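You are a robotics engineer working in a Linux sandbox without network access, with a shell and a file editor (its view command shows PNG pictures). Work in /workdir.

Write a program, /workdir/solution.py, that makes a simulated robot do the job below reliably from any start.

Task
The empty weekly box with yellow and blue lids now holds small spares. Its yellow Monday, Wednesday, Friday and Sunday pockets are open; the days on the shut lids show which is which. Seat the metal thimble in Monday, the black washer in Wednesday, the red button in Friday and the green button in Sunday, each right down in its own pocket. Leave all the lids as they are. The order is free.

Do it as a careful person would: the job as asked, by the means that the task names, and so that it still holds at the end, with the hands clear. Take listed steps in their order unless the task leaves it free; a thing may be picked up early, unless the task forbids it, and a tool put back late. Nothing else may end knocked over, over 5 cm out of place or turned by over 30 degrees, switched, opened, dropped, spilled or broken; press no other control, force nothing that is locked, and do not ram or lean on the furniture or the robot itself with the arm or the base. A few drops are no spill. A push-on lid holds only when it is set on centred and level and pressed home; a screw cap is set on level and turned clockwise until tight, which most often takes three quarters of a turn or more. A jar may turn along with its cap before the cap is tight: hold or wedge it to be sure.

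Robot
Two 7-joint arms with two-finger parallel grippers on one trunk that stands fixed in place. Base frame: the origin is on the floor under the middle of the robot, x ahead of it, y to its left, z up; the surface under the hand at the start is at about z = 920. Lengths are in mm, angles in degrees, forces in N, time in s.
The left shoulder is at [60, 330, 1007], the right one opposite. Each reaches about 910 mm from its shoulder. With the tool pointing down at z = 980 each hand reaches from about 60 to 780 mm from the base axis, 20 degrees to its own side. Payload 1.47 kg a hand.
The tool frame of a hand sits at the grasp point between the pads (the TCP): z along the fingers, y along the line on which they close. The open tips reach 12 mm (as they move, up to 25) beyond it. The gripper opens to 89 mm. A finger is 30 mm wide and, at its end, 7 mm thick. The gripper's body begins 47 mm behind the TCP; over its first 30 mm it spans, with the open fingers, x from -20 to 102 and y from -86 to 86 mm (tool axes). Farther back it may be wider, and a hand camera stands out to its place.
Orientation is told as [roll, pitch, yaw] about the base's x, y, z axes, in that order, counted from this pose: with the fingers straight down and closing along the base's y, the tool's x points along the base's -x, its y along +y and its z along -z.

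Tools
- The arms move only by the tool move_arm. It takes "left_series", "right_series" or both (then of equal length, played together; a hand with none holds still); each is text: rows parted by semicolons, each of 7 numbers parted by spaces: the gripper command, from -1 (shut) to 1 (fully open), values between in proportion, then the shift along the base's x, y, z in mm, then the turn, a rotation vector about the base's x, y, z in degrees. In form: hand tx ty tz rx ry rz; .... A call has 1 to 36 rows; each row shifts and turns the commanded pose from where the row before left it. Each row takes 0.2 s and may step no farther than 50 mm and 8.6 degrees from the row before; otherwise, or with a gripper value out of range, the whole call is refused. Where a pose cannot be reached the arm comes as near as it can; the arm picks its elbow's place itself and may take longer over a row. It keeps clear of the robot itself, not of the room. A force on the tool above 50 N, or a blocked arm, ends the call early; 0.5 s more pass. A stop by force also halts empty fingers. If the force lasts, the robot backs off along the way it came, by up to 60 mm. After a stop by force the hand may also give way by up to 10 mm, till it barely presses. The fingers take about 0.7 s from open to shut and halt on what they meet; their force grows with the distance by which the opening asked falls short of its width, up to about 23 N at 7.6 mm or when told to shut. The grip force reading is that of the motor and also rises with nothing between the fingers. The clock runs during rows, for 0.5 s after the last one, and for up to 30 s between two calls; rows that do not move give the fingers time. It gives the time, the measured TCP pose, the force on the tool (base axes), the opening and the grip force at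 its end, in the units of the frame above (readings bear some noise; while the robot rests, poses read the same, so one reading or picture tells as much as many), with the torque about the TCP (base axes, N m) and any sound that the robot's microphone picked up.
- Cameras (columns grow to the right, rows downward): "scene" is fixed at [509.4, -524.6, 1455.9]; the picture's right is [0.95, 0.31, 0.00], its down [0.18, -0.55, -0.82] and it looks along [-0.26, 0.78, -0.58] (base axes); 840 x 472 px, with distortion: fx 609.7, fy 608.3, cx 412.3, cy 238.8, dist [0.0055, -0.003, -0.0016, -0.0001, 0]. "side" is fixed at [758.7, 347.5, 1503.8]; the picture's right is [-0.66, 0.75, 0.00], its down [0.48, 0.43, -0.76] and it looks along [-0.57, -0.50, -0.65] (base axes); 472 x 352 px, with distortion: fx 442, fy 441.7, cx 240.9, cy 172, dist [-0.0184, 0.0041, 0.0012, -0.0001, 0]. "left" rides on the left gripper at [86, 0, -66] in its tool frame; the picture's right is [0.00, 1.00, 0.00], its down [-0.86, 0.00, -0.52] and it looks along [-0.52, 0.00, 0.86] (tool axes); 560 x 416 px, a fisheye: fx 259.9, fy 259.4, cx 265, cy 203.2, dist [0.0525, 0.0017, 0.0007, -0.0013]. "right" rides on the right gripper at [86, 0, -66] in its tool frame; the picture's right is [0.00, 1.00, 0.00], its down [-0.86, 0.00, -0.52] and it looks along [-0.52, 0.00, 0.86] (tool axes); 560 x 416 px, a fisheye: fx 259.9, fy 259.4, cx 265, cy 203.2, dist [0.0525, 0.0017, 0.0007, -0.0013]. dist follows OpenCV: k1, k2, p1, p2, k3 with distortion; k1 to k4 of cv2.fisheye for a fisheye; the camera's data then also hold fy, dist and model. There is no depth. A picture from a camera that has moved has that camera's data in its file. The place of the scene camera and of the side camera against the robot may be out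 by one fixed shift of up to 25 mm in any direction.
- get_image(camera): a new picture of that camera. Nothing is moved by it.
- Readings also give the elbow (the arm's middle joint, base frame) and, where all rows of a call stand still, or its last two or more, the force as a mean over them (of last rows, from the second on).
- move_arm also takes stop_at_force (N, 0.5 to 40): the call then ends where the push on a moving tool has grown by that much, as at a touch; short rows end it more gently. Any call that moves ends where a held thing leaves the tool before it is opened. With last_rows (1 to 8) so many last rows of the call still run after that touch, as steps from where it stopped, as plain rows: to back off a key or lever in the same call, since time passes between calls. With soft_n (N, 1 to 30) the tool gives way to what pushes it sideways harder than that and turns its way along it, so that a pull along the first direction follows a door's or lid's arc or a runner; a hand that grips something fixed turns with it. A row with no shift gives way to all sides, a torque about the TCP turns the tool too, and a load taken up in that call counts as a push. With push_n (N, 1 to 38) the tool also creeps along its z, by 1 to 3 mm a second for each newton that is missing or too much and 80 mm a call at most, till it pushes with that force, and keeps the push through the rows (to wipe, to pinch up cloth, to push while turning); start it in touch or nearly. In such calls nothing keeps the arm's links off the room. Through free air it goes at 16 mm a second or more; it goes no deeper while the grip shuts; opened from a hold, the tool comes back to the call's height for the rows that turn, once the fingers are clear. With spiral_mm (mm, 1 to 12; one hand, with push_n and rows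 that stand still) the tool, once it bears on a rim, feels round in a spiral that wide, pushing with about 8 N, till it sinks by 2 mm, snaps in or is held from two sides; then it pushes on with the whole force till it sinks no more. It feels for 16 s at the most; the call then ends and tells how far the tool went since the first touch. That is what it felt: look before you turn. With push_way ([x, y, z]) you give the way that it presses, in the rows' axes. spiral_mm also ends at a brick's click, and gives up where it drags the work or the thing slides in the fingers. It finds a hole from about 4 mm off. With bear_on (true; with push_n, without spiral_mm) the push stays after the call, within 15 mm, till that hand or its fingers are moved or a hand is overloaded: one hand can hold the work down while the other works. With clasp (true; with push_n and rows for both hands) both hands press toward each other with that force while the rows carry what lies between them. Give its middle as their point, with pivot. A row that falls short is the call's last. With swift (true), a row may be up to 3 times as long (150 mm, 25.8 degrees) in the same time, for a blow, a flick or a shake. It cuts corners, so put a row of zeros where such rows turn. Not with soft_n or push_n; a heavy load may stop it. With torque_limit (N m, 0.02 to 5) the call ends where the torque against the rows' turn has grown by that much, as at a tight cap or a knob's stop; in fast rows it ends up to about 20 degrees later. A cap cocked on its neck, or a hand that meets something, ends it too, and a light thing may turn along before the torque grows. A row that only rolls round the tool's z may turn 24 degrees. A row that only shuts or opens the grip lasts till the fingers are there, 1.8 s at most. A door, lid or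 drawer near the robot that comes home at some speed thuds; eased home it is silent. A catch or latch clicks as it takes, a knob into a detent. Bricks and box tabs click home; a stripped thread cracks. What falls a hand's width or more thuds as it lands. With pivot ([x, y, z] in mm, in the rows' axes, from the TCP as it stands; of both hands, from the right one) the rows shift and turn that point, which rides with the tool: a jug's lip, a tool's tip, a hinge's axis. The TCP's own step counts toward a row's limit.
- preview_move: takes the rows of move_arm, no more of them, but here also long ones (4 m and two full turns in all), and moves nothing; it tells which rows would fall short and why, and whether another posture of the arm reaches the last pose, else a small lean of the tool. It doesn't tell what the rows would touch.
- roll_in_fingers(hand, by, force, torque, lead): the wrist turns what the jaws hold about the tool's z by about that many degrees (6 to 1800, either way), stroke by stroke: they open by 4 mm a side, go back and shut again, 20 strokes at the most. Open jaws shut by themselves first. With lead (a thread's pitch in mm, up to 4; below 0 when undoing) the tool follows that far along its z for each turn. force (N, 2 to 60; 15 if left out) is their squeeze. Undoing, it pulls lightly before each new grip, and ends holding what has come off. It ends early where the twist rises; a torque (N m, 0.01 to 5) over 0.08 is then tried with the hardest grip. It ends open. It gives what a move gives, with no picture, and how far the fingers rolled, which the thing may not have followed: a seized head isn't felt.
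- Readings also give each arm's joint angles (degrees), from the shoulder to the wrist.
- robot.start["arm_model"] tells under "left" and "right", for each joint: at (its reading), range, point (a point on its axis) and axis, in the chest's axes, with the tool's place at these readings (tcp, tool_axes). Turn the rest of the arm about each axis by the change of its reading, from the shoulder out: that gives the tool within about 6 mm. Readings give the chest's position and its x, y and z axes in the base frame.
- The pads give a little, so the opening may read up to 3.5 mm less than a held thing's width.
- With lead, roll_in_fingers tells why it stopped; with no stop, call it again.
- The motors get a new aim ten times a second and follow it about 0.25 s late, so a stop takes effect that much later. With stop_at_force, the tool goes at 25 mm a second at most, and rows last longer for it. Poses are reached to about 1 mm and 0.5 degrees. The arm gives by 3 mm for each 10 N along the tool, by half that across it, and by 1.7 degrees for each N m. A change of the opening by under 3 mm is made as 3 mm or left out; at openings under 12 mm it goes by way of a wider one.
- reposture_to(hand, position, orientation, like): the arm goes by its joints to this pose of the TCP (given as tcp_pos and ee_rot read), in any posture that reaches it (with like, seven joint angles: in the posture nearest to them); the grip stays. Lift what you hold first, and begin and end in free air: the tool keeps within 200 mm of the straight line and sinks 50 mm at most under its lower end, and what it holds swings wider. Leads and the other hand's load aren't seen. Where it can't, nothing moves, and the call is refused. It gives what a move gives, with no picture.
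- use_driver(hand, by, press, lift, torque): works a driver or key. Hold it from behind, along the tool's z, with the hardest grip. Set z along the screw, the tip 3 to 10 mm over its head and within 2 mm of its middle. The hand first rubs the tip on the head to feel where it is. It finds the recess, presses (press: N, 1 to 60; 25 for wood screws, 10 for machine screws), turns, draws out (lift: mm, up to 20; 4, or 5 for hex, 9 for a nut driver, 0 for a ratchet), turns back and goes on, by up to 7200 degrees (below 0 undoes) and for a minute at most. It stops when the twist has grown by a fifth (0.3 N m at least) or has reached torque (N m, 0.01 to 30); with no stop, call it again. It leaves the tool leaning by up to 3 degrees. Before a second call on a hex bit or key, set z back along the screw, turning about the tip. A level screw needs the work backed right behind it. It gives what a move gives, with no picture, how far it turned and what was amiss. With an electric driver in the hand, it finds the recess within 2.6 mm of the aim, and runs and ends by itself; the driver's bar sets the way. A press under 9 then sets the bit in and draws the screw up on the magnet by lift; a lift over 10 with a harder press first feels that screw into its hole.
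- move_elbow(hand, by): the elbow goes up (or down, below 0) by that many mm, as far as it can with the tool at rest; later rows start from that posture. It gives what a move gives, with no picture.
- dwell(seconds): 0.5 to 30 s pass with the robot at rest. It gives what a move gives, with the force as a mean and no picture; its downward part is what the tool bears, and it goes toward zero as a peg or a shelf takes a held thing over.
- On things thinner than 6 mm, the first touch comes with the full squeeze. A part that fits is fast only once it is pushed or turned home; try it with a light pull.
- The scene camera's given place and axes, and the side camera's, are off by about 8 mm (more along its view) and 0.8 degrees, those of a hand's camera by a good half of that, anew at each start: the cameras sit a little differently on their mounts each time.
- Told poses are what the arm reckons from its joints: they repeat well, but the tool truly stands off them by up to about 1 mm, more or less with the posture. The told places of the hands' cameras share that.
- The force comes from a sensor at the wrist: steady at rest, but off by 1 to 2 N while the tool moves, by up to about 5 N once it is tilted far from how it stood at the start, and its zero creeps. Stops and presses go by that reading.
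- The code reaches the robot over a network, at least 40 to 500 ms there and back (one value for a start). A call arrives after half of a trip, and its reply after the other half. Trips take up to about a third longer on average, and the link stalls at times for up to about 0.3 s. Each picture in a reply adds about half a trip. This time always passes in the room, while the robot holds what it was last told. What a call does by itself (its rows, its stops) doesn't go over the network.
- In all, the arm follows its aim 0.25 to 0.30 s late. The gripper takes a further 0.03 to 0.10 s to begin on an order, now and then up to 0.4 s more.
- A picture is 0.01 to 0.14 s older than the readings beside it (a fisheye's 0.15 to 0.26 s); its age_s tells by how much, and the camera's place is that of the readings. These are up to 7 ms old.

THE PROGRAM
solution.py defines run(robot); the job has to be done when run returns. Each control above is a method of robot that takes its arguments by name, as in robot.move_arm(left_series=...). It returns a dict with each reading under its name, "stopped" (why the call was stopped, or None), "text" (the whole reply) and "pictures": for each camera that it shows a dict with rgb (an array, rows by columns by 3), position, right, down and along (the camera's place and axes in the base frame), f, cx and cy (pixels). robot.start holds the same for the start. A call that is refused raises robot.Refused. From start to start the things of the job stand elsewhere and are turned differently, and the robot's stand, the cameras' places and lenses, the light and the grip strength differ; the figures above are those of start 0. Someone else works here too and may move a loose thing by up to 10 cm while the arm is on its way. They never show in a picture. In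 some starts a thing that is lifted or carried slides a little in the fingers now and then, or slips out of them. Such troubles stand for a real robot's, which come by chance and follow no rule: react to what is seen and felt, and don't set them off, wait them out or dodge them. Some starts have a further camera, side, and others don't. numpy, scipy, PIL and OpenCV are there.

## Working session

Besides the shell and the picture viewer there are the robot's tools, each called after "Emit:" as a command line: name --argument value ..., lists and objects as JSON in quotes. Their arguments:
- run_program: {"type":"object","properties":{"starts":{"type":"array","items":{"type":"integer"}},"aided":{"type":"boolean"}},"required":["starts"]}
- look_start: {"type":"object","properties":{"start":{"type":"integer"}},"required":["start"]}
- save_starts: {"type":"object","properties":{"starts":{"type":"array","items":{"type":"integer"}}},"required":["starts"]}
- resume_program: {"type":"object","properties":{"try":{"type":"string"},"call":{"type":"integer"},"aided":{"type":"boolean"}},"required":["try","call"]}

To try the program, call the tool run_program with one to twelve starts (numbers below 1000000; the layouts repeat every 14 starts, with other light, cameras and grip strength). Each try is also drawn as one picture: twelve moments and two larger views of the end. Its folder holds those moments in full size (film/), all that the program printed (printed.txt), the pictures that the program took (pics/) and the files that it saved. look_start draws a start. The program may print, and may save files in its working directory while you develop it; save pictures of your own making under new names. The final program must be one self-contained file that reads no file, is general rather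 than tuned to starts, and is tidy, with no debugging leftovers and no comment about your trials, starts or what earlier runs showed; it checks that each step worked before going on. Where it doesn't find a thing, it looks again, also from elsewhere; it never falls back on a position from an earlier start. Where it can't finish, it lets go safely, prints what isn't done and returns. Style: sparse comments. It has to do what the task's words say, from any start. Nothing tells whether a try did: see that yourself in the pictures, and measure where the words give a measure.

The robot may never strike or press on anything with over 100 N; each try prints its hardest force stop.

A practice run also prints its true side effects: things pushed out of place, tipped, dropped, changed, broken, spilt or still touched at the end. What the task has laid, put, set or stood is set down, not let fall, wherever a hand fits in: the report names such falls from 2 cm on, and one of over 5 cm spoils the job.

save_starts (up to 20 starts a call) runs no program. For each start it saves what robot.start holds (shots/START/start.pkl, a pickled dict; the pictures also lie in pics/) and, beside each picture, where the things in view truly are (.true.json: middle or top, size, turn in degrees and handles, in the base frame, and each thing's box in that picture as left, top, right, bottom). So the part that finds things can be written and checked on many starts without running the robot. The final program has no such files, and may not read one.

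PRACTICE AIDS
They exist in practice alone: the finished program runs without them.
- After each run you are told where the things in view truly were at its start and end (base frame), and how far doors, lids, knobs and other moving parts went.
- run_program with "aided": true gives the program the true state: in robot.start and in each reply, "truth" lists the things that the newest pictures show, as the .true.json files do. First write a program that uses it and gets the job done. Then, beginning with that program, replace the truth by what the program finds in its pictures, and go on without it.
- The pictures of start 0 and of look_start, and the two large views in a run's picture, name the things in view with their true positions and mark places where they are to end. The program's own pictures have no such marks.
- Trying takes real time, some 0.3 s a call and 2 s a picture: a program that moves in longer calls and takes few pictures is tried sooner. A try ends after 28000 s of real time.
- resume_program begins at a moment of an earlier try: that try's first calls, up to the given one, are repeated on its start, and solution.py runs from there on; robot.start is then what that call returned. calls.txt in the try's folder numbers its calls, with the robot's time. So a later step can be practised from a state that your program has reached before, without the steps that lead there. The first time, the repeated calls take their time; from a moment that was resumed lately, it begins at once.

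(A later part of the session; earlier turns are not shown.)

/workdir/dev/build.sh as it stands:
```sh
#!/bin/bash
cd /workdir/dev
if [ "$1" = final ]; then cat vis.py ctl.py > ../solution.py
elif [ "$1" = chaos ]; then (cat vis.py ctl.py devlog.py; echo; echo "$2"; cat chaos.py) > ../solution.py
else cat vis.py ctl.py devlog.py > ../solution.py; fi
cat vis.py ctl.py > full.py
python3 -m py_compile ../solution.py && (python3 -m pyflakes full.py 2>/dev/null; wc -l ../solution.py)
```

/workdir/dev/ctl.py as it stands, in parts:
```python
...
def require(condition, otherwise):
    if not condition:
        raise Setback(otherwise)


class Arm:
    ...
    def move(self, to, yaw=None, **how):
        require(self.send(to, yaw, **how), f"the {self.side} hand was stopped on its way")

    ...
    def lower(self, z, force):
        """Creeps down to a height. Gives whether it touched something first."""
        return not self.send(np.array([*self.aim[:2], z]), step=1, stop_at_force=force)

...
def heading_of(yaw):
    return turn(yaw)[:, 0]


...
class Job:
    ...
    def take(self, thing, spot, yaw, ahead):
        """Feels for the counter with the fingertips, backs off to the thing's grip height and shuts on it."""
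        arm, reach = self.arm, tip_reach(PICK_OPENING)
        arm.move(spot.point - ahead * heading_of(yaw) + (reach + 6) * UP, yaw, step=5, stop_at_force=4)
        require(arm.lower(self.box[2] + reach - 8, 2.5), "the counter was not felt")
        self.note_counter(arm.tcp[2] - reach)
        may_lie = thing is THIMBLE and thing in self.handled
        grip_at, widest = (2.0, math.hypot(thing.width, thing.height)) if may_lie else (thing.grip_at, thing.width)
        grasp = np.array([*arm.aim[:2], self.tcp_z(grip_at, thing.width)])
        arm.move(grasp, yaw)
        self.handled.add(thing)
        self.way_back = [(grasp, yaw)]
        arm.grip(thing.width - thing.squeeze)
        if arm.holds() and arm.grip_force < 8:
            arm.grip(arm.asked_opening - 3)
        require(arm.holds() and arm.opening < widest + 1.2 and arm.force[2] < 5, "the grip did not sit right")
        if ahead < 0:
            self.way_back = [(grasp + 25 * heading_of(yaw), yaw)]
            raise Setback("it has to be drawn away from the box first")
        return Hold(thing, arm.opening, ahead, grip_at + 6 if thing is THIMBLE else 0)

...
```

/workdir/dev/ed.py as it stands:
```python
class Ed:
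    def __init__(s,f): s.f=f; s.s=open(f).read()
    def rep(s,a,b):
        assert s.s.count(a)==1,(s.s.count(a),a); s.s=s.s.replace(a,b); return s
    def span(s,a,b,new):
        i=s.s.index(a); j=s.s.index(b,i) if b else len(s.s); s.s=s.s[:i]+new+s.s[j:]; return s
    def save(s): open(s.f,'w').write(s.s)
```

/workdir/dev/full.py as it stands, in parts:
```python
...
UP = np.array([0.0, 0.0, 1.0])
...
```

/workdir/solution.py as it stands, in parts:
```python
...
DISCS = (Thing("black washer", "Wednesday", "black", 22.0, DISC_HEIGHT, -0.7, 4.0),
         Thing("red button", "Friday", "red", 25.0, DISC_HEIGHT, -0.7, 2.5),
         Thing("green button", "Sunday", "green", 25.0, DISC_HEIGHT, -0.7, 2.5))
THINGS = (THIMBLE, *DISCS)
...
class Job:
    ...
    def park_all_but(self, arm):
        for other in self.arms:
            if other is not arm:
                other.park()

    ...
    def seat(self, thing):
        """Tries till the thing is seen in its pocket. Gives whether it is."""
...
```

Emit:
run_program --starts '[6001]'

```text
start 6001: the program ran to its end; ended at 154 s after 130 calls; force stops 0; side effects: none; picture: runs/030_start6001/film.png
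truly, at the start (base frame, mm): thimble middle [362.0, 69.0, 930.0], turned 26.0 degrees; monday morning cell top [519.0, 96.0, 922.0], turned -90.0 degrees; tap washer middle [392.0, -6.0, 922.0], turned 109.0 degrees; wednesday morning cell top [519.0, 32.0, 922.0], turned -90.0 degrees; red coat button middle [453.0, 20.0, 922.0], turned 0.0 degrees; friday morning cell top [519.0, -32.0, 922.0], turned -90.0 degrees; green coat button middle [411.0, -67.0, 922.0], turned 22.0 degrees; sunday morning cell top [519.0, -96.0, 922.0], turned -90.0 degrees; bottle cork middle [430.0, -220.0, 937.0], turned -90.0 degrees; monday morning lid middle [535.0, 96.0, 960.0], turned to 85.0 degrees (shut 0.0, open 85.0); sunday morning lid middle [535.0, -96.0, 960.0], turned to 85.0 degrees (shut 0.0, open 85.0); tuesday morning lid middle [517.0, 64.0, 939.0], turned to -0.0 degrees (shut 0.0, open 85.0); wednesday morning lid middle [535.0, 32.0, 960.0], turned to 85.0 degrees (shut 0.0, open 85.0); saturday morning lid middle [517.0, -64.0, 939.0], turned to -0.0 degrees (shut 0.0, open 85.0); friday morning lid middle [535.0, -32.0, 960.0], turned to 85.0 degrees (shut 0.0, open 85.0); monday evening lid middle [564.0, 96.0, 939.0], turned to -0.0 degrees (shut 0.0, open 85.0)
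truly, at the end (base frame, mm): thimble middle [518.0, 95.0, 932.0], turned 27.0 degrees; monday morning cell top [519.0, 96.0, 922.0], turned -90.0 degrees; tap washer middle [518.0, 32.0, 924.0], turned 109.0 degrees; wednesday morning cell top [519.0, 32.0, 922.0], turned -90.0 degrees; red coat button middle [517.0, -31.0, 924.0], turned 0.0 degrees; friday morning cell top [519.0, -32.0, 922.0], turned -90.0 degrees; green coat button middle [519.0, -95.0, 924.0], turned 24.0 degrees; sunday morning cell top [519.0, -96.0, 922.0], turned -90.0 degrees; bottle cork middle [430.0, -220.0, 937.0], turned -90.0 degrees; kitchen scale tare button middle [424.0, 645.0, 939.0], slid to -0.0 (shut 0.0, open 2.0); brass pestle middle [623.0, -238.0, 936.0], turned 179.0 degrees; monday morning lid middle [535.0, 96.0, 960.0], turned to 85.0 degrees (shut 0.0, open 85.0); sunday morning lid middle [535.0, -96.0, 960.0], turned to 85.0 degrees (shut 0.0, open 85.0); chilled lamb cube middle [651.0, 450.0, 937.0], turned 180.0 degrees; sour cherry middle [662.0, -451.0, 934.0], turned 139.0 degrees; walnut middle [662.0, 282.0, 939.0], turned -144.0 degrees
truly, parts that move: monday morning lid turns from 0 (shut) to 85 (open) degrees: 85 at the start, 85 to 85 on the way, 85 at the end; sunday morning lid turns from 0 (shut) to 85 (open) degrees: 85 at the start, 85 to 85 on the way, 85 at the end; tuesday morning lid turns from 0 (shut) to 85 (open) degrees: -0 at the start, -0 to -0 on the way, -0 at the end; wednesday morning lid turns from 0 (shut) to 85 (open) degrees: 85 at the start, 85 to 85 on the way, 85 at the end; saturday morning lid turns from 0 (shut) to 85 (open) degrees: -0 at the start, -0 to -0 on the way, -0 at the end; friday morning lid turns from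 0 (shut) to 85 (open) degrees: 85 at the start, 85 to 85 on the way, 85 at the end; monday evening lid turns from 0 (shut) to 85 (open) degrees: -0 at the start, -0 to -0 on the way, -0 at the end; thursday morning lid turns from 0 (shut) to 85 (open) degrees: -0 at the start, -0 to -0 on the way, -0 at the end
All four things are seated.
```

```bash
cd /workdir/dev && cat /tmp/rel.py; cat devlog.py; sed -n 118,135p ../runs/027_start6001/calls.txt | cut -c1-200; grep -n -i "felt\|counter" ../runs/027_start6001/out.txt | head
```

```text
import numpy as np
def g(w): return 2 * w / 88.8 - 1
def where(robot):
    r = robot.get_image(camera='right')
    print([{k: v for k, v in t.items() if k != 'box'} for t in r.get('truth', []) if 'green' in t['name'] or 'sunday morning cell' in t['name']])
def run(robot):
    where(robot)
    if any(SHIFT):
        r = robot.move_arm(right_series=f"{g(22.5):.4f} {SHIFT[0]} {SHIFT[1]} {SHIFT[2]} 0 0 0;{g(22.5):.4f} 0 0 0 0 0 0")
        print(r['right_tcp_pos'], r['right_force'], r['right_width'])
    r = robot.move_arm(right_series=f"{g(OPEN):.4f} 0 0 0 0 0 0;{g(OPEN):.4f} 0 0 0 0 0 0")
    print(r['right_tcp_pos'], r['right_ee_rot'], r['right_width'])
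    where(robot)


# ---- dev logging
import pickle as _pk, traceback as _tb
_OUT = open('out.txt', 'w'); _LOG = []
def _say(*a): print(*a, file=_OUT, flush=True)
np.set_printoptions(precision=1, suppress=True, linewidth=200)
def _wrap(name, fmt):
    f = globals()[name]
    def g(*a, **k):
        r = f(*a, **k); _say('   ', name, fmt(a, r)); return r
    globals()[name] = g
_wrap('find_box', lambda a, r: r)
_wrap('still_there', lambda a, r: r)
_wrap('fit_box', lambda a, r: r if r is not None else 'None')
_wrap('calibrate', lambda a, r: (len(a[0]), r))
_wrap('find_thing', lambda a, r: (a[1].name, r and (r.point, round(r.score, 2), r.heading)))
_wrap('in_pocket', lambda a, r: (a[1].name, r))
_wrap('held_offset', lambda a, r: r)
_wrap('grips', lambda a, r: np.array(r[:4]).tolist())
_wrap('way_is_clear', lambda a, r: r)
_wrap('leans_outside', lambda a, r: r)
_send, _look, _run, _print = Arm.send, Arm.look, run, print
def _s(self, to, yaw=None, pitch=0, step=40, **k):
    r = _send(self, to, yaw, pitch, step, **k)
    _say(_tb.extract_stack()[-2].name, _tb.extract_stack()[-3].name, self.side[0], _T.get('time_s'), self.tcp, 'err', self.tcp - to, 'yaw', yaw if yaw is None else round(yaw, 1), 'F', self.force, 'w', self.opening, 'gf', self.grip_force, '' if r else 'STOP ' + str(_T.get('stopped'))[:70], *[l for l in _T['text'].split('\n') if 'sound' in l or 'heard' in l])
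    return r
def _l(self):
    v = _look(self)
    _LOG.append(dict(hand=self.side, tag=_tb.extract_stack()[-3].name.replace('look_into_pocket', 'is_seated') + '/' + _tb.extract_stack()[-2].name, pic=_T['pic'], mount=self.mount, tcp=v.tcp, axes=v.tool_axes, opening=v.opening, box=_J[0].box, truth=_T.get('truth')))
    _say('  PIC', len(_LOG) - 1, _LOG[-1]['tag']); return v
Arm.send, Arm.look = _s, _l
_T, _J = {}, []
_init = Job.__init__
def _i(self, robot): _init(self, robot); _J.append(self)
Job.__init__ = _i
class _Spy:
    def __init__(s, r): s.r = r
    def __getattr__(s, n): return getattr(s.r, n)
    def move_arm(s, **k): r = s.r.move_arm(**k); _T.update(r); return r
    def get_image(s, camera): r = s.r.get_image(camera=camera); _T['pic'] = r['pictures'][camera]; _T['truth'] = r.get('truth'); return r
_back = Job.back_off
def _b(self): _say('SETBACK', _tb.format_exc().strip().split('\n')[-1]); _back(self)
Job.back_off = _b
def run(robot):
    try: _run(_Spy(robot))
    finally: _pk.dump(_LOG, open('views.pkl', 'wb'))
118 143.3 s move_arm
119 143.5 s get_image
120 144.7 s move_arm
121 146.2 s move_arm
122 146.3 s get_image
123 147.5 s move_arm
124 148.8 s move_arm
125 150.0 s move_arm
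126 151.5 s move_arm
127 151.7 s preview_move
128 152.9 s move_arm
129 153.1 s get_image
130 153.4 s preview_move
131 154.4 s move_arm
132 154.6 s get_image
133 156.3 s move_arm
134 156.5 s get_image
135 158.2 s move_arm
```

```bash
cd /workdir/dev && grep -n "^lower take" ../runs/027_start6001/out.txt | cut -c1-120; python3 -c "
import math; print(math.sqrt(55**2-(19-8.9)**2)-30)"
cat >> ../solution.py <<'E'

def _run(robot):
    job = Job(robot)
    job.handled = set(THINGS)
    job.felt_z = 919.6
    print(job.seat(DISCS[2]))
    job.park_all_but(None)
E
```

```text
51:lower take l 30.6 [355.8  67.8 944.4] err [ 0.1 -0.8  6.7] yaw None F [-0.1  0.4  0.5] w 38.0 gf 0.0 STOP stopped in 
97:lower take l 63.2 [385.5  -5.5 944.3] err [ 0.3 -0.4  7.8] yaw None F [-0.1  0.   0.3] w 38.4 gf 0.0 STOP stopped in 
143:lower take l 92.4 [446.9  20.9 944.5] err [0.2 0.1 8.1] yaw None F [-0.1  0.3  0.7] w 37.5 gf 0.1 STOP stopped in ro
208:lower take r 136.9 [404.8 -66.3 944.7] err [-0.4  0.   8.3] yaw None F [0.  0.4 0.6] w 37.5 gf 0.5 STOP stopped in r
24.06468348191821
```

```bash
cd /workdir && sed -i 's/job.felt_z = 919.6/job.felt_z = 920.6/' solution.py
```

```text
(no output)
```

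Emit:
resume_program --try "027_start6001" --call 126

```text
start 6001: the program ran to its end; ended at 260 s after 73 calls; force stops 0; side effects: none; picture: runs/031_start6001/film.png
truly, at the start (base frame, mm): thimble middle [362.0, 69.0, 930.0], turned 26.0 degrees; monday morning cell top [519.0, 96.0, 922.0], turned -90.0 degrees; tap washer middle [392.0, -6.0, 922.0], turned 109.0 degrees; wednesday morning cell top [519.0, 32.0, 922.0], turned -90.0 degrees; red coat button middle [453.0, 20.0, 922.0], turned 0.0 degrees; friday morning cell top [519.0, -32.0, 922.0], turned -90.0 degrees; green coat button middle [411.0, -67.0, 922.0], turned 22.0 degrees; sunday morning cell top [519.0, -96.0, 922.0], turned -90.0 degrees; bottle cork middle [430.0, -220.0, 937.0], turned -90.0 degrees; monday morning lid middle [535.0, 96.0, 960.0], turned to 85.0 degrees (shut 0.0, open 85.0); sunday morning lid middle [535.0, -96.0, 960.0], turned to 85.0 degrees (shut 0.0, open 85.0); tuesday morning lid middle [517.0, 64.0, 939.0], turned to -0.0 degrees (shut 0.0, open 85.0); wednesday morning lid middle [535.0, 32.0, 960.0], turned to 85.0 degrees (shut 0.0, open 85.0); saturday morning lid middle [517.0, -64.0, 939.0], turned to -0.0 degrees (shut 0.0, open 85.0); friday morning lid middle [535.0, -32.0, 960.0], turned to 85.0 degrees (shut 0.0, open 85.0); monday evening lid middle [564.0, 96.0, 939.0], turned to -0.0 degrees (shut 0.0, open 85.0)
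truly, at the end (base frame, mm): thimble middle [514.0, 93.0, 932.0], turned 27.0 degrees; monday morning cell top [519.0, 96.0, 922.0], turned -90.0 degrees; tap washer middle [518.0, 31.0, 924.0], turned 110.0 degrees; wednesday morning cell top [519.0, 32.0, 922.0], turned -90.0 degrees; red coat button middle [518.0, -33.0, 924.0], turned -2.0 degrees; friday morning cell top [519.0, -32.0, 922.0], turned -90.0 degrees; green coat button middle [514.0, -96.0, 924.0], turned 9.0 degrees; sunday morning cell top [519.0, -96.0, 922.0], turned -90.0 degrees; bottle cork middle [430.0, -220.0, 937.0], turned -90.0 degrees; kitchen scale tare button middle [424.0, 645.0, 939.0], slid to -0.0 (shut 0.0, open 2.0); brass pestle middle [623.0, -238.0, 936.0], turned 179.0 degrees; sunday morning lid middle [535.0, -96.0, 960.0], turned to 85.0 degrees (shut 0.0, open 85.0); monday morning lid middle [535.0, 96.0, 960.0], turned to 85.0 degrees (shut 0.0, open 85.0); chilled lamb cube middle [651.0, 450.0, 937.0], turned 180.0 degrees; sour cherry middle [662.0, -451.0, 934.0], turned 139.0 degrees; walnut middle [662.0, 282.0, 939.0], turned -144.0 degrees
truly, parts that move: monday morning lid turns from 0 (shut) to 85 (open) degrees: 85 at the start, 85 to 85 on the way, 85 at the end; sunday morning lid turns from 0 (shut) to 85 (open) degrees: 85 at the start, 85 to 85 on the way, 85 at the end; tuesday morning lid turns from 0 (shut) to 85 (open) degrees: -0 at the start, -0 to -0 on the way, -0 at the end; wednesday morning lid turns from 0 (shut) to 85 (open) degrees: 85 at the start, 85 to 85 on the way, 85 at the end; saturday morning lid turns from 0 (shut) to 85 (open) degrees: -0 at the start, -0 to -0 on the way, -0 at the end; friday morning lid turns from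 0 (shut) to 85 (open) degrees: 85 at the start, 85 to 85 on the way, 85 at the end; monday evening lid turns from 0 (shut) to 85 (open) degrees: -0 at the start, -0 to -0 on the way, -0 at the end; sunday evening lid turns from 0 (shut) to 85 (open) degrees: -0 at the start, -0 to -0 on the way, -0 at the end
True
```

```bash
cd /workdir && grep -n "sweep\|in_pocket\|leans\|SETBACK" runs/031_start6001/out.txt | cut -c1-170
```

```text
25:    in_pocket ('green button', np.False_)
30:    in_pocket ('green button', np.False_)
111:    leans_outside False
112:move sweep r 213.1 [ 470.2  -96.2 1020.7] err [-0.2  0.2  0.2] yaw 0.4 F [0.2 0.3 0. ] w 3.2 gf 0.2 
115:lower sweep r 221.2 [470.5 -96.4 964.3] err [ 0.3 -0.  -0.1] yaw None F [-0.2  0.4 -0.1] w 3.2 gf 0.1 
116:sweep dislodge r 225.1 [515.  -96.4 964.7] err [ 0.1 -0.3  0.4] yaw 0.4 F [-0.2  0.6 -0.4] w 3.2 gf 0.1 
117:sweep dislodge r 226.6 [ 510.2  -96.3 1020. ] err [ 0.2 -0.   0.5] yaw None F [0.  0.3 0.3] w 3.2 gf 0.1 
118:move sweep r 227.6 [ 514.4  -65.7 1019.4] err [-0.3  0.4 -0.4] yaw 0.4 F [-0.3  0.1  0.1] w 3.2 gf 0.1 
120:lower sweep r 234.4 [515.  -66.1 965.9] err [ 0.1  0.  -0.5] yaw None F [-0.4  0.3  0.1] w 3.2 gf 0.2 
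121:sweep dislodge r 237.2 [514.7 -93.4 966.4] err [-0.2 -0.3  0.3] yaw 0.4 F [-0.1  0.5 -0.2] w 3.2 gf 0.1 
122:sweep dislodge r 238.7 [ 509.8  -93.4 1021. ] err [ 0.  -0.1 -0.3] yaw None F [-0.1  0.5 -0.1] w 3.2 gf 0.1 
123:move sweep r 239.9 [ 515.1 -126.4 1020.8] err [ 0.  -0.3 -0.3] yaw 0.4 F [-0.1  0.4  0. ] w 3.2 gf 0.1 
127:lower sweep r 249.0 [ 515.2 -125.7  966.6] err [0.2 0.3 0.2] yaw None F [-0.2  0.3 -0.1] w 3.2 gf 0.1 
128:sweep dislodge r 251.6 [514.8 -99.1 966.6] err [-0.1  0.   0.1] yaw 0.4 F [-0.2  0.4  0. ] w 3.2 gf 0.1 
129:sweep dislodge r 253.1 [ 509.2  -99.1 1021.5] err [-0.7  0.  -0. ] yaw None F [ 0.2  0.3 -0.1] w 3.2 gf 0.1 
134:    in_pocket ('green button', np.True_)
```

```bash
cd /workdir && sed -n 1,110p runs/027_start6809/out.txt | grep -v "PIC\|fit_box" | cut -c1-190
```

```text
    find_box None
    find_box [539.6 -49.4 915.4  -0.1]
park park_all_but r 4.9 [ 300.1 -380.6 1149.5] err [ 0.1 -0.6 -0.5] yaw 0 F [ 0.1 -0.1 -0.2] w 88.8 gf 0.1 
hand_over_to sightings l 9.6 [ 508.1  -30.  1019.1] err [-0.5 -0.7 -0.9] yaw -30.1 F [ 0.  -0.1 -0.2] w 88.8 gf 0.0 
    find_box [541.3 -52.9 920.1   0.1]
hand_over_to sightings l 11.2 [ 507.7  -29.6 1018.8] err [-0.9 -0.3 -1.2] yaw 59.9 F [-0.2  0.4  0. ] w 88.8 gf 0.0 
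    find_box [543.2 -51.8 918.6   0.4]
hand_over_to sightings l 12.4 [ 497.1  -30.8 1023. ] err [ 8.5 -1.5 -7. ] yaw -0.1 F [-0.6 -0.1 -0.3] w 88.8 gf 0.0 STOP None
    find_box [542.3 -52.2 918.9  -0.5]
hand_over_to sightings l 14.4 [ 478.9   12.8 1099.1] err [-0.8  2.1 -0.9] yaw -0.1 F [0.1 0.1 0. ] w 88.8 gf 0.0 
    find_box [542.3 -52.2 919.8   0.2]
    calibrate (4, (array([ 0.2, -4.7,  4.4, -0.4, -0.4,  1.1]), array([540.7, -49.6, 912.5,   1.4])))
sightings hover_over l 15.5 [ 479.    12.7 1098.9] err [-0.2  3.8  6.4] yaw 1.4 F [0.2 0.1 0.2] w 88.8 gf 0.1 STOP None
    find_box [540.7 -49.7 912.5   1.5]
    find_thing ('thimble', (array([567. , 132.5, 912.5]), 0.79, None))
hover_over seat l 17.6 [ 566.6  132.6 1012.2] err [-0.4  0.1 -0.3] yaw 1.5 F [0.3 0.  0.1] w 38.5 gf 0.1 
    find_box [545.7 -53.9 912.5   1.3]
    find_thing ('thimble', (array([571.5, 131.5, 912.5]), 0.68, None))
    grips [[1.3468865016512674, 6.0], [16.346886501651266, 6.0], [-13.653113498348732, 6.0], [31.346886501651266, 6.0]]
move approach l 19.0 [ 566.1  131.5 1012.3] err [ 0.6  0.2 -0.2] yaw 1.3 F [-0.2 -0.1 -0.1] w 38.5 gf 0.1 
move approach l 21.6 [565.6 130.8 968. ] err [ 0.1 -0.5  0.5] yaw 1.3 F [-0.1  0.   0.2] w 38.5 gf 0.0 
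    find_thing ('thimble', (array([571.8, 131.5, 912.5]), 0.73, None))
    find_thing ('black washer', (array([630.9, 168.1, 912.5]), 0.93, None))
    find_thing ('red button', (array([406.2,  28.9, 912.5]), 0.99, None))
    find_thing ('green button', None)
    find_thing ('black washer', None)
    find_thing ('red button', None)
    find_thing ('green button', None)
    way_is_clear True
move take l 24.1 [565.9 130.4 944.2] err [ 0.1 -0.9  1.6] yaw 1.3 F [0.1 0.  0.7] w 38.5 gf 0.1 STOP stopped in row 7 (left hand): the force on the tool changed by as much
SETBACK <run_path>.Setback: the left hand was stopped on its way
rise back_off l 25.7 [ 565.8  130.8 1019.9] err [-0.1  0.4 -0.1] yaw None F [0.1 0.2 0. ] w 38.5 gf 0.1 
sightings hover_over l 27.3 [ 494.    20.4 1082.7] err [ 9.7 15.7 -9.8] yaw 1.3 F [-0.5  0.3 -0.2] w 88.5 gf 0.1 STOP None
    find_box [540.7 -50.3 912.6   1.3]
    find_thing ('thimble', (array([566.7, 132.4, 912.6]), 0.76, None))
hover_over seat l 29.3 [ 566.7  132.9 1012.3] err [-0.   0.5 -0.3] yaw 1.3 F [0.2 0.  0. ] w 38.5 gf 0.0 
    find_box [545.4 -53.3 912.6   1.3]
    find_thing ('thimble', (array([571.2, 131.1, 912.6]), 0.63, None))
    grips [[1.3386124858744075, 6.0], [16.338612485874407, 6.0], [-13.661387514125593, 6.0], [31.338612485874407, 6.0]]
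move approach l 30.6 [ 565.7  131.  1012.3] err [ 0.5 -0.  -0.3] yaw 1.3 F [ 0.2  0.2 -0.1] w 38.5 gf 0.1 
move approach l 33.2 [565.8 130.8 967.8] err [ 0.6 -0.2  0.2] yaw 1.3 F [ 0.3 -0.1  0.3] w 38.5 gf 0.0 
    find_thing ('thimble', (array([571.5, 131.4, 912.6]), 0.67, None))
    find_thing ('black washer', (array([626.1, 167.1, 912.6]), 0.96, None))
    find_thing ('red button', (array([405.9,  28.4, 912.6]), 0.99, None))
    find_thing ('green button', None)
    find_thing ('black washer', None)
    find_thing ('red button', None)
    find_thing ('green button', None)
    way_is_clear True
move take l 35.6 [565.3 131.4 944.3] err [-0.2  0.1  1.7] yaw 1.3 F [-0.7  0.4  3.9] w 38.5 gf 0.2 
lower take l 36.9 [565.2 131.3 944.4] err [-0.2 -0.  15.8] yaw None F [0.3 0.2 0.7] w 38.5 gf 0.2 STOP stopped in row 4 (left hand): the force on the tool changed by as much
    calibrate (4, (array([-0.2,  0.1, -1.8, -0.4, -0.2,  0.5]), array([540.7, -51.4, 920.3,   0.7])))
move take l 38.0 [565.4 131.4 952.9] err [0.2 0.1 0.1] yaw 1.3 F [0.1 0.1 0.2] w 38.5 gf 0.1 
grip take l 39.6 [565.4 131.4 952.8] err [ 0.1  0.  -0.1] yaw None F [0.1 0.2 0.1] w 16.5 gf 17.6 
carry fetch l 40.6 [565.1 131.3 965.6] err [-0.4  0.  -0.5] yaw 1.3 F [ 0.2  0.  -0.1] w 16.5 gf 17.9 
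carry fetch l 42.6 [456.5 129.1 965.6] err [ 0.4  0.4 -0.5] yaw 1.3 F [0.1 0.2 0.2] w 12.5 gf 0.0 STOP stopped in row 7 (left hand): the held thing left the tool; the comman
SETBACK <run_path>.Setback: it slipped out of the fingers
grip back_off l 43.8 [456.7 129.3 965.5] err [ 0.2  0.2 -0.1] yaw None F [0.1 0.2 0.1] w 38.0 gf 0.0 
rise back_off l 45.2 [ 456.1  129.1 1020.1] err [-0.5 -0.1  0.1] yaw None F [0. 0. 0.] w 38.0 gf 0.0 
look_into_pocket <genexpr> l 47.0 [ 557.5   42.4 1020.6] err [-0.6 -0.6  0.3] yaw 1.3 F [0.1 0.  0.3] w 88.8 gf 0.0 
    find_box [542.5 -53.  920.8   0.8]
    in_pocket ('thimble', np.False_)
look_into_pocket <genexpr> l 48.3 [ 536.1   43.  1021.1] err [0.1 0.1 0.3] yaw 0.8 F [ 0.  -0.1  0. ] w 88.8 gf 0.0 
    find_box [542.3 -52.2 920.9   0.8]
    in_pocket ('thimble', np.False_)
sightings hover_over l 49.7 [ 496.3   17.3 1077.9] err [ 14.8  10.3 -23. ] yaw 0.8 F [0.  0.3 0.2] w 88.8 gf 0.1 STOP None
    find_box [540.8 -52.3 920.9   0.7]
    find_thing ('thimble', (array([491.1, 127.6, 920.9]), 0.91, None))
hover_over seat l 51.7 [ 490.6  127.4 1019.9] err [-0.5 -0.2 -1. ] yaw 0.7 F [-0.1  0.   0.3] w 38.0 gf 0.1 
    find_box [543.2 -51.9 920.9   0.7]
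    find_thing ('thimble', (array([494.1, 126.6, 920.9]), 0.78, None))
    grips [[0.738545013451985, 6.0], [15.738545013451985, 6.0], [-14.261454986548015, 6.0], [30.738545013451986, 6.0]]
move approach l 53.1 [ 488.   126.1 1021.3] err [-0.1 -0.4  0.4] yaw 0.7 F [0.4 0.  0.1] w 38.0 gf 0.1 
move approach l 55.9 [488.2 126.2 975.7] err [ 0.1 -0.3 -0.2] yaw 0.7 F [-0.1  0.2  0.2] w 38.0 gf 0.1 
    find_thing ('thimble', (array([494.6, 127.1, 920.9]), 0.78, None))
    find_thing ('black washer', None)
    find_thing ('red button', (array([407.1,  28. , 920.9]), 0.99, None))
    find_thing ('green button', None)
    find_thing ('black washer', None)
    find_thing ('red button', (array([410.1,  27.7, 920.9]), 0.99, None))
```

```bash
cd /workdir/dev && python3 - <<'E'
from ed import Ed
e=Ed('ctl.py')
e.rep('''        arm.move(spot.point - ahead * heading_of(yaw) + (reach + 6) * UP, yaw, step=5, stop_at_force=4)
        require(arm.lower(self.box[2] + reach - 8, 2.5), "the counter was not felt")
''','''        doubt = 15 if self.felt_z is None else 7
        arm.move(spot.point - ahead * heading_of(yaw) + (reach + doubt) * UP, yaw, step=5, stop_at_force=4)
        require(arm.lower(self.box[2] + reach - doubt, 2.5), "the counter was not felt")
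''')
e.save()
E
./build.sh
```

```text
978 ../solution.py
```

Emit:
run_program --starts '[8001,8102,8203,8304,8405,8506,8607,8708,8809,8910,9011,9112]'

```text
start 8001: the program ran to its end; ended at 145 s after 129 calls; force stops 0; side effects: none; picture: runs/032_start8001/film.png
truly, at the start (base frame, mm): thimble middle [405.0, 95.0, 930.0], turned 120.0 degrees; monday morning cell top [519.0, 96.0, 922.0], turned -90.0 degrees; tap washer middle [389.0, 28.0, 922.0], turned 75.0 degrees; wednesday morning cell top [519.0, 32.0, 922.0], turned -90.0 degrees; red coat button middle [463.0, 47.0, 922.0], turned -81.0 degrees; friday morning cell top [519.0, -32.0, 922.0], turned -90.0 degrees; green coat button middle [394.0, -11.0, 922.0], turned 47.0 degrees; sunday morning cell top [519.0, -96.0, 922.0], turned -90.0 degrees; monday morning lid middle [535.0, 96.0, 960.0], turned to 85.0 degrees (shut 0.0, open 85.0); tuesday morning lid middle [517.0, 64.0, 939.0], turned to -0.0 degrees (shut 0.0, open 85.0); wednesday morning lid middle [535.0, 32.0, 960.0], turned to 85.0 degrees (shut 0.0, open 85.0); sunday morning lid middle [535.0, -96.0, 960.0], turned to 85.0 degrees (shut 0.0, open 85.0); bottle cork middle [430.0, -220.0, 937.0], turned -90.0 degrees; friday morning lid middle [535.0, -32.0, 960.0], turned to 85.0 degrees (shut 0.0, open 85.0); monday evening lid middle [564.0, 96.0, 939.0], turned to -0.0 degrees (shut 0.0, open 85.0); thursday morning lid middle [517.0, 0.0, 939.0], turned to -0.0 degrees (shut 0.0, open 85.0)
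truly, at the end (base frame, mm): thimble middle [517.0, 99.0, 932.0], turned 115.0 degrees; monday morning cell top [519.0, 96.0, 922.0], turned -89.0 degrees; tap washer middle [519.0, 31.0, 924.0], turned 106.0 degrees; wednesday morning cell top [520.0, 32.0, 922.0], turned -89.0 degrees; red coat button middle [519.0, -32.0, 924.0], turned -81.0 degrees; friday morning cell top [520.0, -32.0, 922.0], turned -89.0 degrees; green coat button middle [521.0, -99.0, 924.0], turned 45.0 degrees; sunday morning cell top [521.0, -96.0, 922.0], turned -89.0 degrees; bottle cork middle [430.0, -220.0, 937.0], turned -90.0 degrees; kitchen scale tare button middle [424.0, 645.0, 939.0], slid to -0.0 (shut 0.0, open 2.0); brass pestle middle [622.0, -238.0, 936.0], turned 179.0 degrees; monday morning lid middle [535.0, 96.0, 960.0], turned to 85.0 degrees (shut 0.0, open 85.0); sunday morning lid middle [537.0, -96.0, 960.0], turned to 85.0 degrees (shut 0.0, open 85.0); chilled lamb cube middle [651.0, 450.0, 937.0], turned 180.0 degrees; sour cherry middle [662.0, -451.0, 934.0], turned 139.0 degrees; walnut middle [662.0, 281.0, 939.0], turned -144.0 degrees
truly, parts that move: monday morning lid turns from 0 (shut) to 85 (open) degrees: 85 at the start, 85 to 85 on the way, 85 at the end; tuesday morning lid turns from 0 (shut) to 85 (open) degrees: -0 at the start, -0 to -0 on the way, -0 at the end; wednesday morning lid turns from 0 (shut) to 85 (open) degrees: 85 at the start, 85 to 85 on the way, 85 at the end; sunday morning lid turns from 0 (shut) to 85 (open) degrees: 85 at the start, 85 to 85 on the way, 85 at the end; friday morning lid turns from 0 (shut) to 85 (open) degrees: 85 at the start, 85 to 85 on the way, 85 at the end; monday evening lid turns from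 0 (shut) to 85 (open) degrees: -0 at the start, -0 to -0 on the way, -0 at the end; thursday morning lid turns from 0 (shut) to 85 (open) degrees: -0 at the start, -0 to -0 on the way, -0 at the end; tuesday evening lid turns from 0 (shut) to 85 (open) degrees: -0 at the start, -0 to -0 on the way, -0 at the end
All four things are seated.

start 8102: the program ran to its end; ended at 174 s after 138 calls; force stops 0; side effects: none; picture: runs/032_start8102/film.png
truly, at the start (base frame, mm): thimble middle [510.0, 155.0, 930.0], turned 163.0 degrees; monday morning cell top [569.0, 146.0, 922.0], turned -90.0 degrees; tap washer middle [435.0, 8.0, 922.0], turned 55.0 degrees; wednesday morning cell top [569.0, 82.0, 922.0], turned -90.0 degrees; red coat button middle [428.0, 80.0, 922.0], turned -87.0 degrees; friday morning cell top [569.0, 18.0, 922.0], turned -90.0 degrees; green coat button middle [501.0, -13.0, 922.0], turned -79.0 degrees; sunday morning cell top [569.0, -46.0, 922.0], turned -90.0 degrees; monday morning lid middle [585.0, 146.0, 960.0], turned to 85.0 degrees (shut 0.0, open 85.0); tuesday morning lid middle [567.0, 114.0, 939.0], turned to -0.0 degrees (shut 0.0, open 85.0); wednesday morning lid middle [585.0, 82.0, 960.0], turned to 85.0 degrees (shut 0.0, open 85.0); thursday morning lid middle [567.0, 50.0, 939.0], turned to -0.0 degrees (shut 0.0, open 85.0); friday morning lid middle [585.0, 18.0, 960.0], turned to 85.0 degrees (shut 0.0, open 85.0); monday evening lid middle [614.0, 146.0, 939.0], turned to -0.0 degrees (shut 0.0, open 85.0); tuesday evening lid middle [614.0, 114.0, 939.0], turned to -0.0 degrees (shut 0.0, open 85.0); wednesday evening lid middle [614.0, 82.0, 939.0], turned to -0.0 degrees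 (shut 0.0, open 85.0)
truly, at the end (base frame, mm): thimble middle [567.0, 145.0, 932.0], turned 165.0 degrees; monday morning cell top [569.0, 146.0, 922.0], turned -90.0 degrees; tap washer middle [568.0, 82.0, 924.0], turned 56.0 degrees; wednesday morning cell top [569.0, 82.0, 922.0], turned -90.0 degrees; red coat button middle [568.0, 19.0, 924.0], turned -85.0 degrees; friday morning cell top [569.0, 18.0, 922.0], turned -90.0 degrees; green coat button middle [567.0, -45.0, 924.0], turned -80.0 degrees; sunday morning cell top [569.0, -46.0, 922.0], turned -90.0 degrees; bottle cork middle [480.0, -170.0, 937.0], turned -90.0 degrees; monday morning lid middle [585.0, 146.0, 960.0], turned to 85.0 degrees (shut 0.0, open 85.0); kitchen scale tare button middle [474.0, 695.0, 939.0], slid to -0.0 (shut 0.0, open 2.0); tuesday morning lid middle [566.0, 114.0, 939.0], turned to -0.0 degrees (shut 0.0, open 85.0); monday evening lid middle [613.0, 146.0, 939.0], turned to -0.0 degrees (shut 0.0, open 85.0)
truly, parts that move: monday morning lid turns from 0 (shut) to 85 (open) degrees: 85 at the start, 85 to 85 on the way, 85 at the end; tuesday morning lid turns from 0 (shut) to 85 (open) degrees: -0 at the start, -0 to -0 on the way, -0 at the end; wednesday morning lid turns from 0 (shut) to 85 (open) degrees: 85 at the start, 85 to 85 on the way, 85 at the end; thursday morning lid turns from 0 (shut) to 85 (open) degrees: -0 at the start, -0 to -0 on the way, -0 at the end; friday morning lid turns from 0 (shut) to 85 (open) degrees: 85 at the start, 85 to 85 on the way, 85 at the end; monday evening lid turns from 0 (shut) to 85 (open) degrees: -0 at the start, -0 to -0 on the way, -0 at the end; tuesday evening lid turns from 0 (shut) to 85 (open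) degrees: -0 at the start, -0 to -0 on the way, -0 at the end; wednesday evening lid turns from 0 (shut) to 85 (open) degrees: -0 at the start, -0 to -0 on the way, -0 at the end
thimble: it is no longer where it was seen
All four things are seated.

start 8203: the program ran to its end; ended at 260 s after 196 calls; force stops 0; side effects: none; picture: runs/032_start8203/film.png
truly, at the start (base frame, mm): thimble middle [447.0, 24.0, 930.0], turned -38.0 degrees; monday morning cell top [569.0, 46.0, 922.0], turned -90.0 degrees; tap washer middle [509.0, -72.0, 922.0], turned -101.0 degrees; wednesday morning cell top [569.0, -18.0, 922.0], turned -90.0 degrees; red coat button middle [457.0, -36.0, 922.0], turned -18.0 degrees; friday morning cell top [569.0, -82.0, 922.0], turned -90.0 degrees; green coat button middle [577.0, -203.0, 922.0], turned -52.0 degrees; sunday morning cell top [569.0, -146.0, 922.0], turned -90.0 degrees; monday morning lid middle [585.0, 46.0, 960.0], turned to 85.0 degrees (shut 0.0, open 85.0); bottle cork middle [480.0, -270.0, 937.0], turned -90.0 degrees; tuesday morning lid middle [567.0, 14.0, 939.0], turned to -0.0 degrees (shut 0.0, open 85.0); wednesday morning lid middle [585.0, -18.0, 960.0], turned to 85.0 degrees (shut 0.0, open 85.0); monday evening lid middle [614.0, 46.0, 939.0], turned to -0.0 degrees (shut 0.0, open 85.0); thursday morning lid middle [566.0, -50.0, 939.0], turned to -0.0 degrees (shut 0.0, open 85.0); tuesday evening lid middle [614.0, 14.0, 939.0], turned to -0.0 degrees (shut 0.0, open 85.0); sunday morning lid middle [585.0, -146.0, 960.0], turned to 85.0 degrees (shut 0.0, open 85.0)
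truly, at the end (base frame, mm): thimble middle [569.0, 41.0, 932.0], turned -28.0 degrees; monday morning cell top [569.0, 46.0, 922.0], turned -90.0 degrees; tap washer middle [569.0, -18.0, 924.0], turned -98.0 degrees; wednesday morning cell top [569.0, -18.0, 922.0], turned -90.0 degrees; red coat button middle [568.0, -81.0, 924.0], turned -40.0 degrees; friday morning cell top [569.0, -82.0, 922.0], turned -90.0 degrees; green coat button middle [568.0, -145.0, 924.0], turned -80.0 degrees; sunday morning cell top [569.0, -146.0, 922.0], turned -90.0 degrees; bottle cork middle [480.0, -270.0, 937.0], turned -90.0 degrees; sunday morning lid middle [585.0, -146.0, 960.0], turned to 85.0 degrees (shut 0.0, open 85.0); saturday morning lid middle [566.0, -114.0, 939.0], turned to -0.0 degrees (shut 0.0, open 85.0); kitchen scale middle [560.0, 650.0, 929.0], turned -90.0 degrees; brass pestle middle [672.0, -288.0, 936.0], turned 179.0 degrees; sunday evening lid middle [613.0, -146.0, 939.0], turned to -0.0 degrees (shut 0.0, open 85.0)
truly, parts that move: monday morning lid turns from 0 (shut) to 85 (open) degrees: 85 at the start, 85 to 85 on the way, 85 at the end; tuesday morning lid turns from 0 (shut) to 85 (open) degrees: -0 at the start, -0 to -0 on the way, -0 at the end; wednesday morning lid turns from 0 (shut) to 85 (open) degrees: 85 at the start, 85 to 85 on the way, 85 at the end; monday evening lid turns from 0 (shut) to 85 (open) degrees: -0 at the start, -0 to -0 on the way, -0 at the end; thursday morning lid turns from 0 (shut) to 85 (open) degrees: -0 at the start, -0 to -0 on the way, -0 at the end; tuesday evening lid turns from 0 (shut) to 85 (open) degrees: -0 at the start, -0 to -0 on the way, -0 at the end; sunday morning lid turns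 from 0 (shut) to 85 (open) degrees: 85 at the start, 85 to 85 on the way, 85 at the end; friday morning lid turns from 0 (shut) to 85 (open) degrees: 85 at the start, 85 to 85 on the way, 85 at the end
thimble: it is no longer where it was seen
All four things are seated.

start 8304: the program ran to its end; ended at 185 s after 163 calls; force stops 0; side effects: none; picture: runs/032_start8304/film.png
truly, at the start (base frame, mm): thimble middle [438.0, 20.0, 930.0], turned 72.0 degrees; monday morning cell top [569.0, 46.0, 922.0], turned -90.0 degrees; tap washer middle [447.0, -80.0, 922.0], turned -91.0 degrees; wednesday morning cell top [569.0, -18.0, 922.0], turned -90.0 degrees; red coat button middle [478.0, -37.0, 922.0], turned 76.0 degrees; friday morning cell top [569.0, -82.0, 922.0], turned -90.0 degrees; green coat button middle [451.0, -230.0, 922.0], turned 168.0 degrees; sunday morning cell top [569.0, -146.0, 922.0], turned -90.0 degrees; bottle cork middle [480.0, -270.0, 937.0], turned -90.0 degrees; monday morning lid middle [585.0, 46.0, 960.0], turned to 85.0 degrees (shut 0.0, open 85.0); sunday morning lid middle [585.0, -146.0, 960.0], turned to 85.0 degrees (shut 0.0, open 85.0); tuesday morning lid middle [567.0, 14.0, 939.0], turned to -0.0 degrees (shut 0.0, open 85.0); wednesday morning lid middle [585.0, -18.0, 960.0], turned to 85.0 degrees (shut 0.0, open 85.0); saturday morning lid middle [566.0, -114.0, 939.0], turned to -0.0 degrees (shut 0.0, open 85.0); monday evening lid middle [614.0, 46.0, 939.0], turned to -0.0 degrees (shut 0.0, open 85.0); friday morning lid middle [585.0, -82.0, 960.0], turned to 85.0 degrees (shut 0.0, open 85.0)
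truly, at the end (base frame, mm): thimble middle [569.0, 43.0, 932.0], turned 72.0 degrees; monday morning cell top [569.0, 46.0, 922.0], turned -90.0 degrees; tap washer middle [569.0, -19.0, 924.0], turned -92.0 degrees; wednesday morning cell top [569.0, -18.0, 922.0], turned -90.0 degrees; red coat button middle [567.0, -83.0, 924.0], turned 85.0 degrees; friday morning cell top [569.0, -82.0, 922.0], turned -90.0 degrees; green coat button middle [567.0, -148.0, 924.0], turned -15.0 degrees; sunday morning cell top [569.0, -146.0, 922.0], turned -90.0 degrees; bottle cork middle [480.0, -270.0, 937.0], turned -90.0 degrees; kitchen scale tare button middle [474.0, 595.0, 939.0], slid to -0.0 (shut 0.0, open 2.0); sunday morning lid middle [585.0, -146.0, 960.0], turned to 85.0 degrees (shut 0.0, open 85.0); saturday morning lid middle [566.0, -114.0, 939.0], turned to -0.0 degrees (shut 0.0, open 85.0); kitchen scale middle [560.0, 650.0, 929.0], turned -90.0 degrees; brass pestle middle [672.0, -288.0, 936.0], turned 179.0 degrees; sunday evening lid middle [613.0, -146.0, 939.0], turned to -0.0 degrees (shut 0.0, open 85.0)
truly, parts that move: monday morning lid turns from 0 (shut) to 85 (open) degrees: 85 at the start, 85 to 85 on the way, 85 at the end; sunday morning lid turns from 0 (shut) to 85 (open) degrees: 85 at the start, 85 to 85 on the way, 85 at the end; tuesday morning lid turns from 0 (shut) to 85 (open) degrees: -0 at the start, -0 to -0 on the way, -0 at the end; wednesday morning lid turns from 0 (shut) to 85 (open) degrees: 85 at the start, 85 to 85 on the way, 85 at the end; saturday morning lid turns from 0 (shut) to 85 (open) degrees: -0 at the start, -0 to -0 on the way, -0 at the end; monday evening lid turns from 0 (shut) to 85 (open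) degrees: -0 at the start, -0 to -0 on the way, -0 at the end; friday morning lid turns from 0 (shut) to 85 (open) degrees: 85 at the start, 85 to 85 on the way, 85 at the end; thursday morning lid turns from 0 (shut) to 85 (open) degrees: -0 at the start, -0 to -0 on the way, -0 at the end
red button: it is no longer where it was seen
green button: it slipped out of the fingers
All four things are seated.

start 8405: the program ran to its end; ended at 166 s after 129 calls; force stops 0; side effects: none; picture: runs/032_start8405/film.png
truly, at the start (base frame, mm): thimble middle [571.0, 131.0, 930.0], turned 142.0 degrees; monday morning cell top [519.0, 46.0, 922.0], turned -90.0 degrees; tap washer middle [470.0, -78.0, 922.0], turned -113.0 degrees; wednesday morning cell top [519.0, -18.0, 922.0], turned -90.0 degrees; red coat button middle [408.0, 32.0, 922.0], turned -80.0 degrees; friday morning cell top [519.0, -82.0, 922.0], turned -90.0 degrees; green coat button middle [535.0, -193.0, 922.0], turned -85.0 degrees; sunday morning cell top [519.0, -146.0, 922.0], turned -90.0 degrees; monday morning lid middle [535.0, 46.0, 960.0], turned to 85.0 degrees (shut 0.0, open 85.0); tuesday morning lid middle [517.0, 14.0, 939.0], turned to -0.0 degrees (shut 0.0, open 85.0); wednesday morning lid middle [535.0, -18.0, 960.0], turned to 85.0 degrees (shut 0.0, open 85.0); monday evening lid middle [564.0, 46.0, 939.0], turned to -0.0 degrees (shut 0.0, open 85.0); bottle cork middle [430.0, -270.0, 937.0], turned -90.0 degrees; sunday morning lid middle [535.0, -146.0, 960.0], turned to 85.0 degrees (shut 0.0, open 85.0); tuesday evening lid middle [564.0, 14.0, 939.0], turned to -0.0 degrees (shut 0.0, open 85.0); friday morning lid middle [535.0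, -82.0, 960.0], turned to 85.0 degrees (shut 0.0, open 85.0)
truly, at the end (base frame, mm): thimble middle [513.0, 43.0, 932.0], turned 142.0 degrees; monday morning cell top [519.0, 46.0, 922.0], turned -90.0 degrees; tap washer middle [519.0, -19.0, 924.0], turned -117.0 degrees; wednesday morning cell top [519.0, -18.0, 922.0], turned -90.0 degrees; red coat button middle [517.0, -79.0, 924.0], turned -82.0 degrees; friday morning cell top [519.0, -82.0, 922.0], turned -90.0 degrees; green coat button middle [517.0, -147.0, 924.0], turned 7.0 degrees; sunday morning cell top [519.0, -146.0, 922.0], turned -90.0 degrees; bottle cork middle [430.0, -270.0, 937.0], turned -90.0 degrees; kitchen scale tare button middle [424.0, 595.0, 939.0], slid to -0.0 (shut 0.0, open 2.0); sunday morning lid middle [535.0, -146.0, 960.0], turned to 85.0 degrees (shut 0.0, open 85.0); brass pestle middle [623.0, -288.0, 936.0], turned 179.0 degrees; saturday morning lid middle [516.0, -114.0, 939.0], turned to -0.0 degrees (shut 0.0, open 85.0); kitchen scale middle [510.0, 650.0, 929.0], turned -90.0 degrees; sunday evening lid middle [563.0, -146.0, 939.0], turned to -0.0 degrees (shut 0.0, open 85.0); chilled lamb cube middle [651.0, 400.0, 937.0], turned 180.0 degrees
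truly, parts that move: monday morning lid turns from 0 (shut) to 85 (open) degrees: 85 at the start, 85 to 85 on the way, 85 at the end; tuesday morning lid turns from 0 (shut) to 85 (open) degrees: -0 at the start, -0 to -0 on the way, -0 at the end; wednesday morning lid turns from 0 (shut) to 85 (open) degrees: 85 at the start, 85 to 85 on the way, 85 at the end; monday evening lid turns from 0 (shut) to 85 (open) degrees: -0 at the start, -0 to -0 on the way, -0 at the end; sunday morning lid turns from 0 (shut) to 85 (open) degrees: 85 at the start, 85 to 85 on the way, 85 at the end; tuesday evening lid turns from 0 (shut) to 85 (open) degrees: -0 at the start, -0 to -0 on the way, -0 at the end; friday morning lid turns from 0 (shut) to 85 (open) degrees: 85 at the start, 85 to 85 on the way, 85 at the end; thursday morning lid turns from 0 (shut) to 85 (open) degrees: -0 at the start, -0 to -0 on the way, -0 at the end
All four things are seated.

start 8506: the program ran to its end; ended at 156 s after 130 calls; force stops 0; side effects: none; picture: runs/032_start8506/film.png
truly, at the start (base frame, mm): thimble middle [380.0, 230.0, 930.0], turned -4.0 degrees; monday morning cell top [469.0, 96.0, 922.0], turned -90.0 degrees; tap washer middle [330.0, -44.0, 922.0], turned -168.0 degrees; wednesday morning cell top [469.0, 32.0, 922.0], turned -90.0 degrees; red coat button middle [335.0, 48.0, 922.0], turned 39.0 degrees; friday morning cell top [469.0, -32.0, 922.0], turned -90.0 degrees; green coat button middle [415.0, -105.0, 922.0], turned -117.0 degrees; sunday morning cell top [469.0, -96.0, 922.0], turned -90.0 degrees; monday morning lid middle [485.0, 96.0, 960.0], turned to 85.0 degrees (shut 0.0, open 85.0); bottle cork middle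 [380.0, -220.0, 937.0], turned -90.0 degrees; sunday morning lid middle [485.0, -96.0, 960.0], turned to 85.0 degrees (shut 0.0, open 85.0); wednesday morning lid middle [485.0, 32.0, 960.0], turned to 85.0 degrees (shut 0.0, open 85.0); tuesday morning lid middle [467.0, 64.0, 939.0], turned to -0.0 degrees (shut 0.0, open 85.0); saturday morning lid middle [467.0, -64.0, 939.0], turned to -0.0 degrees (shut 0.0, open 85.0); monday evening lid middle [514.0, 96.0, 939.0], turned to -0.0 degrees (shut 0.0, open 85.0); friday morning lid middle [485.0, -32.0, 960.0], turned to 85.0 degrees (shut 0.0, open 85.0)
truly, at the end (base frame, mm): thimble middle [465.0, 93.0, 932.0], turned -4.0 degrees; monday morning cell top [469.0, 96.0, 922.0], turned -90.0 degrees; tap washer middle [468.0, 31.0, 924.0], turned -171.0 degrees; wednesday morning cell top [469.0, 32.0, 922.0], turned -90.0 degrees; red coat button middle [468.0, -32.0, 924.0], turned 40.0 degrees; friday morning cell top [469.0, -32.0, 922.0], turned -90.0 degrees; green coat button middle [468.0, -95.0, 924.0], turned -116.0 degrees; sunday morning cell top [469.0, -96.0, 922.0], turned -90.0 degrees; bottle cork middle [380.0, -220.0, 937.0], turned -90.0 degrees; kitchen scale tare button middle [374.0, 645.0, 939.0], slid to -0.0 (shut 0.0, open 2.0); chilled lamb cube middle [601.0, 450.0, 937.0], turned 180.0 degrees; brass pestle middle [573.0, -238.0, 936.0], turned 179.0 degrees; sour cherry middle [612.0, -451.0, 934.0], turned 139.0 degrees; sunday morning lid middle [485.0, -96.0, 960.0], turned to 85.0 degrees (shut 0.0, open 85.0); monday morning lid middle [485.0, 96.0, 960.0], turned to 85.0 degrees (shut 0.0, open 85.0); walnut middle [612.0, 282.0, 939.0], turned -144.0 degrees
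truly, parts that move: monday morning lid turns from 0 (shut) to 85 (open) degrees: 85 at the start, 85 to 85 on the way, 85 at the end; sunday morning lid turns from 0 (shut) to 85 (open) degrees: 85 at the start, 85 to 85 on the way, 85 at the end; wednesday morning lid turns from 0 (shut) to 85 (open) degrees: 85 at the start, 85 to 85 on the way, 85 at the end; tuesday morning lid turns from 0 (shut) to 85 (open) degrees: -0 at the start, -0 to -0 on the way, -0 at the end; saturday morning lid turns from 0 (shut) to 85 (open) degrees: -0 at the start, -0 to -0 on the way, -0 at the end; monday evening lid turns from 0 (shut) to 85 (open) degrees: -0 at the start, -0 to -0 on the way, -0 at the end; friday morning lid turns from 0 (shut) to 85 (open) degrees: 85 at the start, 85 to 85 on the way, 85 at the end; tuesday evening lid turns from 0 (shut) to 85 (open) degrees: -0 at the start, -0 to -0 on the way, -0 at the end
thimble: it is no longer where it was seen
All four things are seated.

start 8607: the program ran to its end; ended at 170 s after 139 calls; force stops 0; side effects: none; picture: runs/032_start8607/film.png
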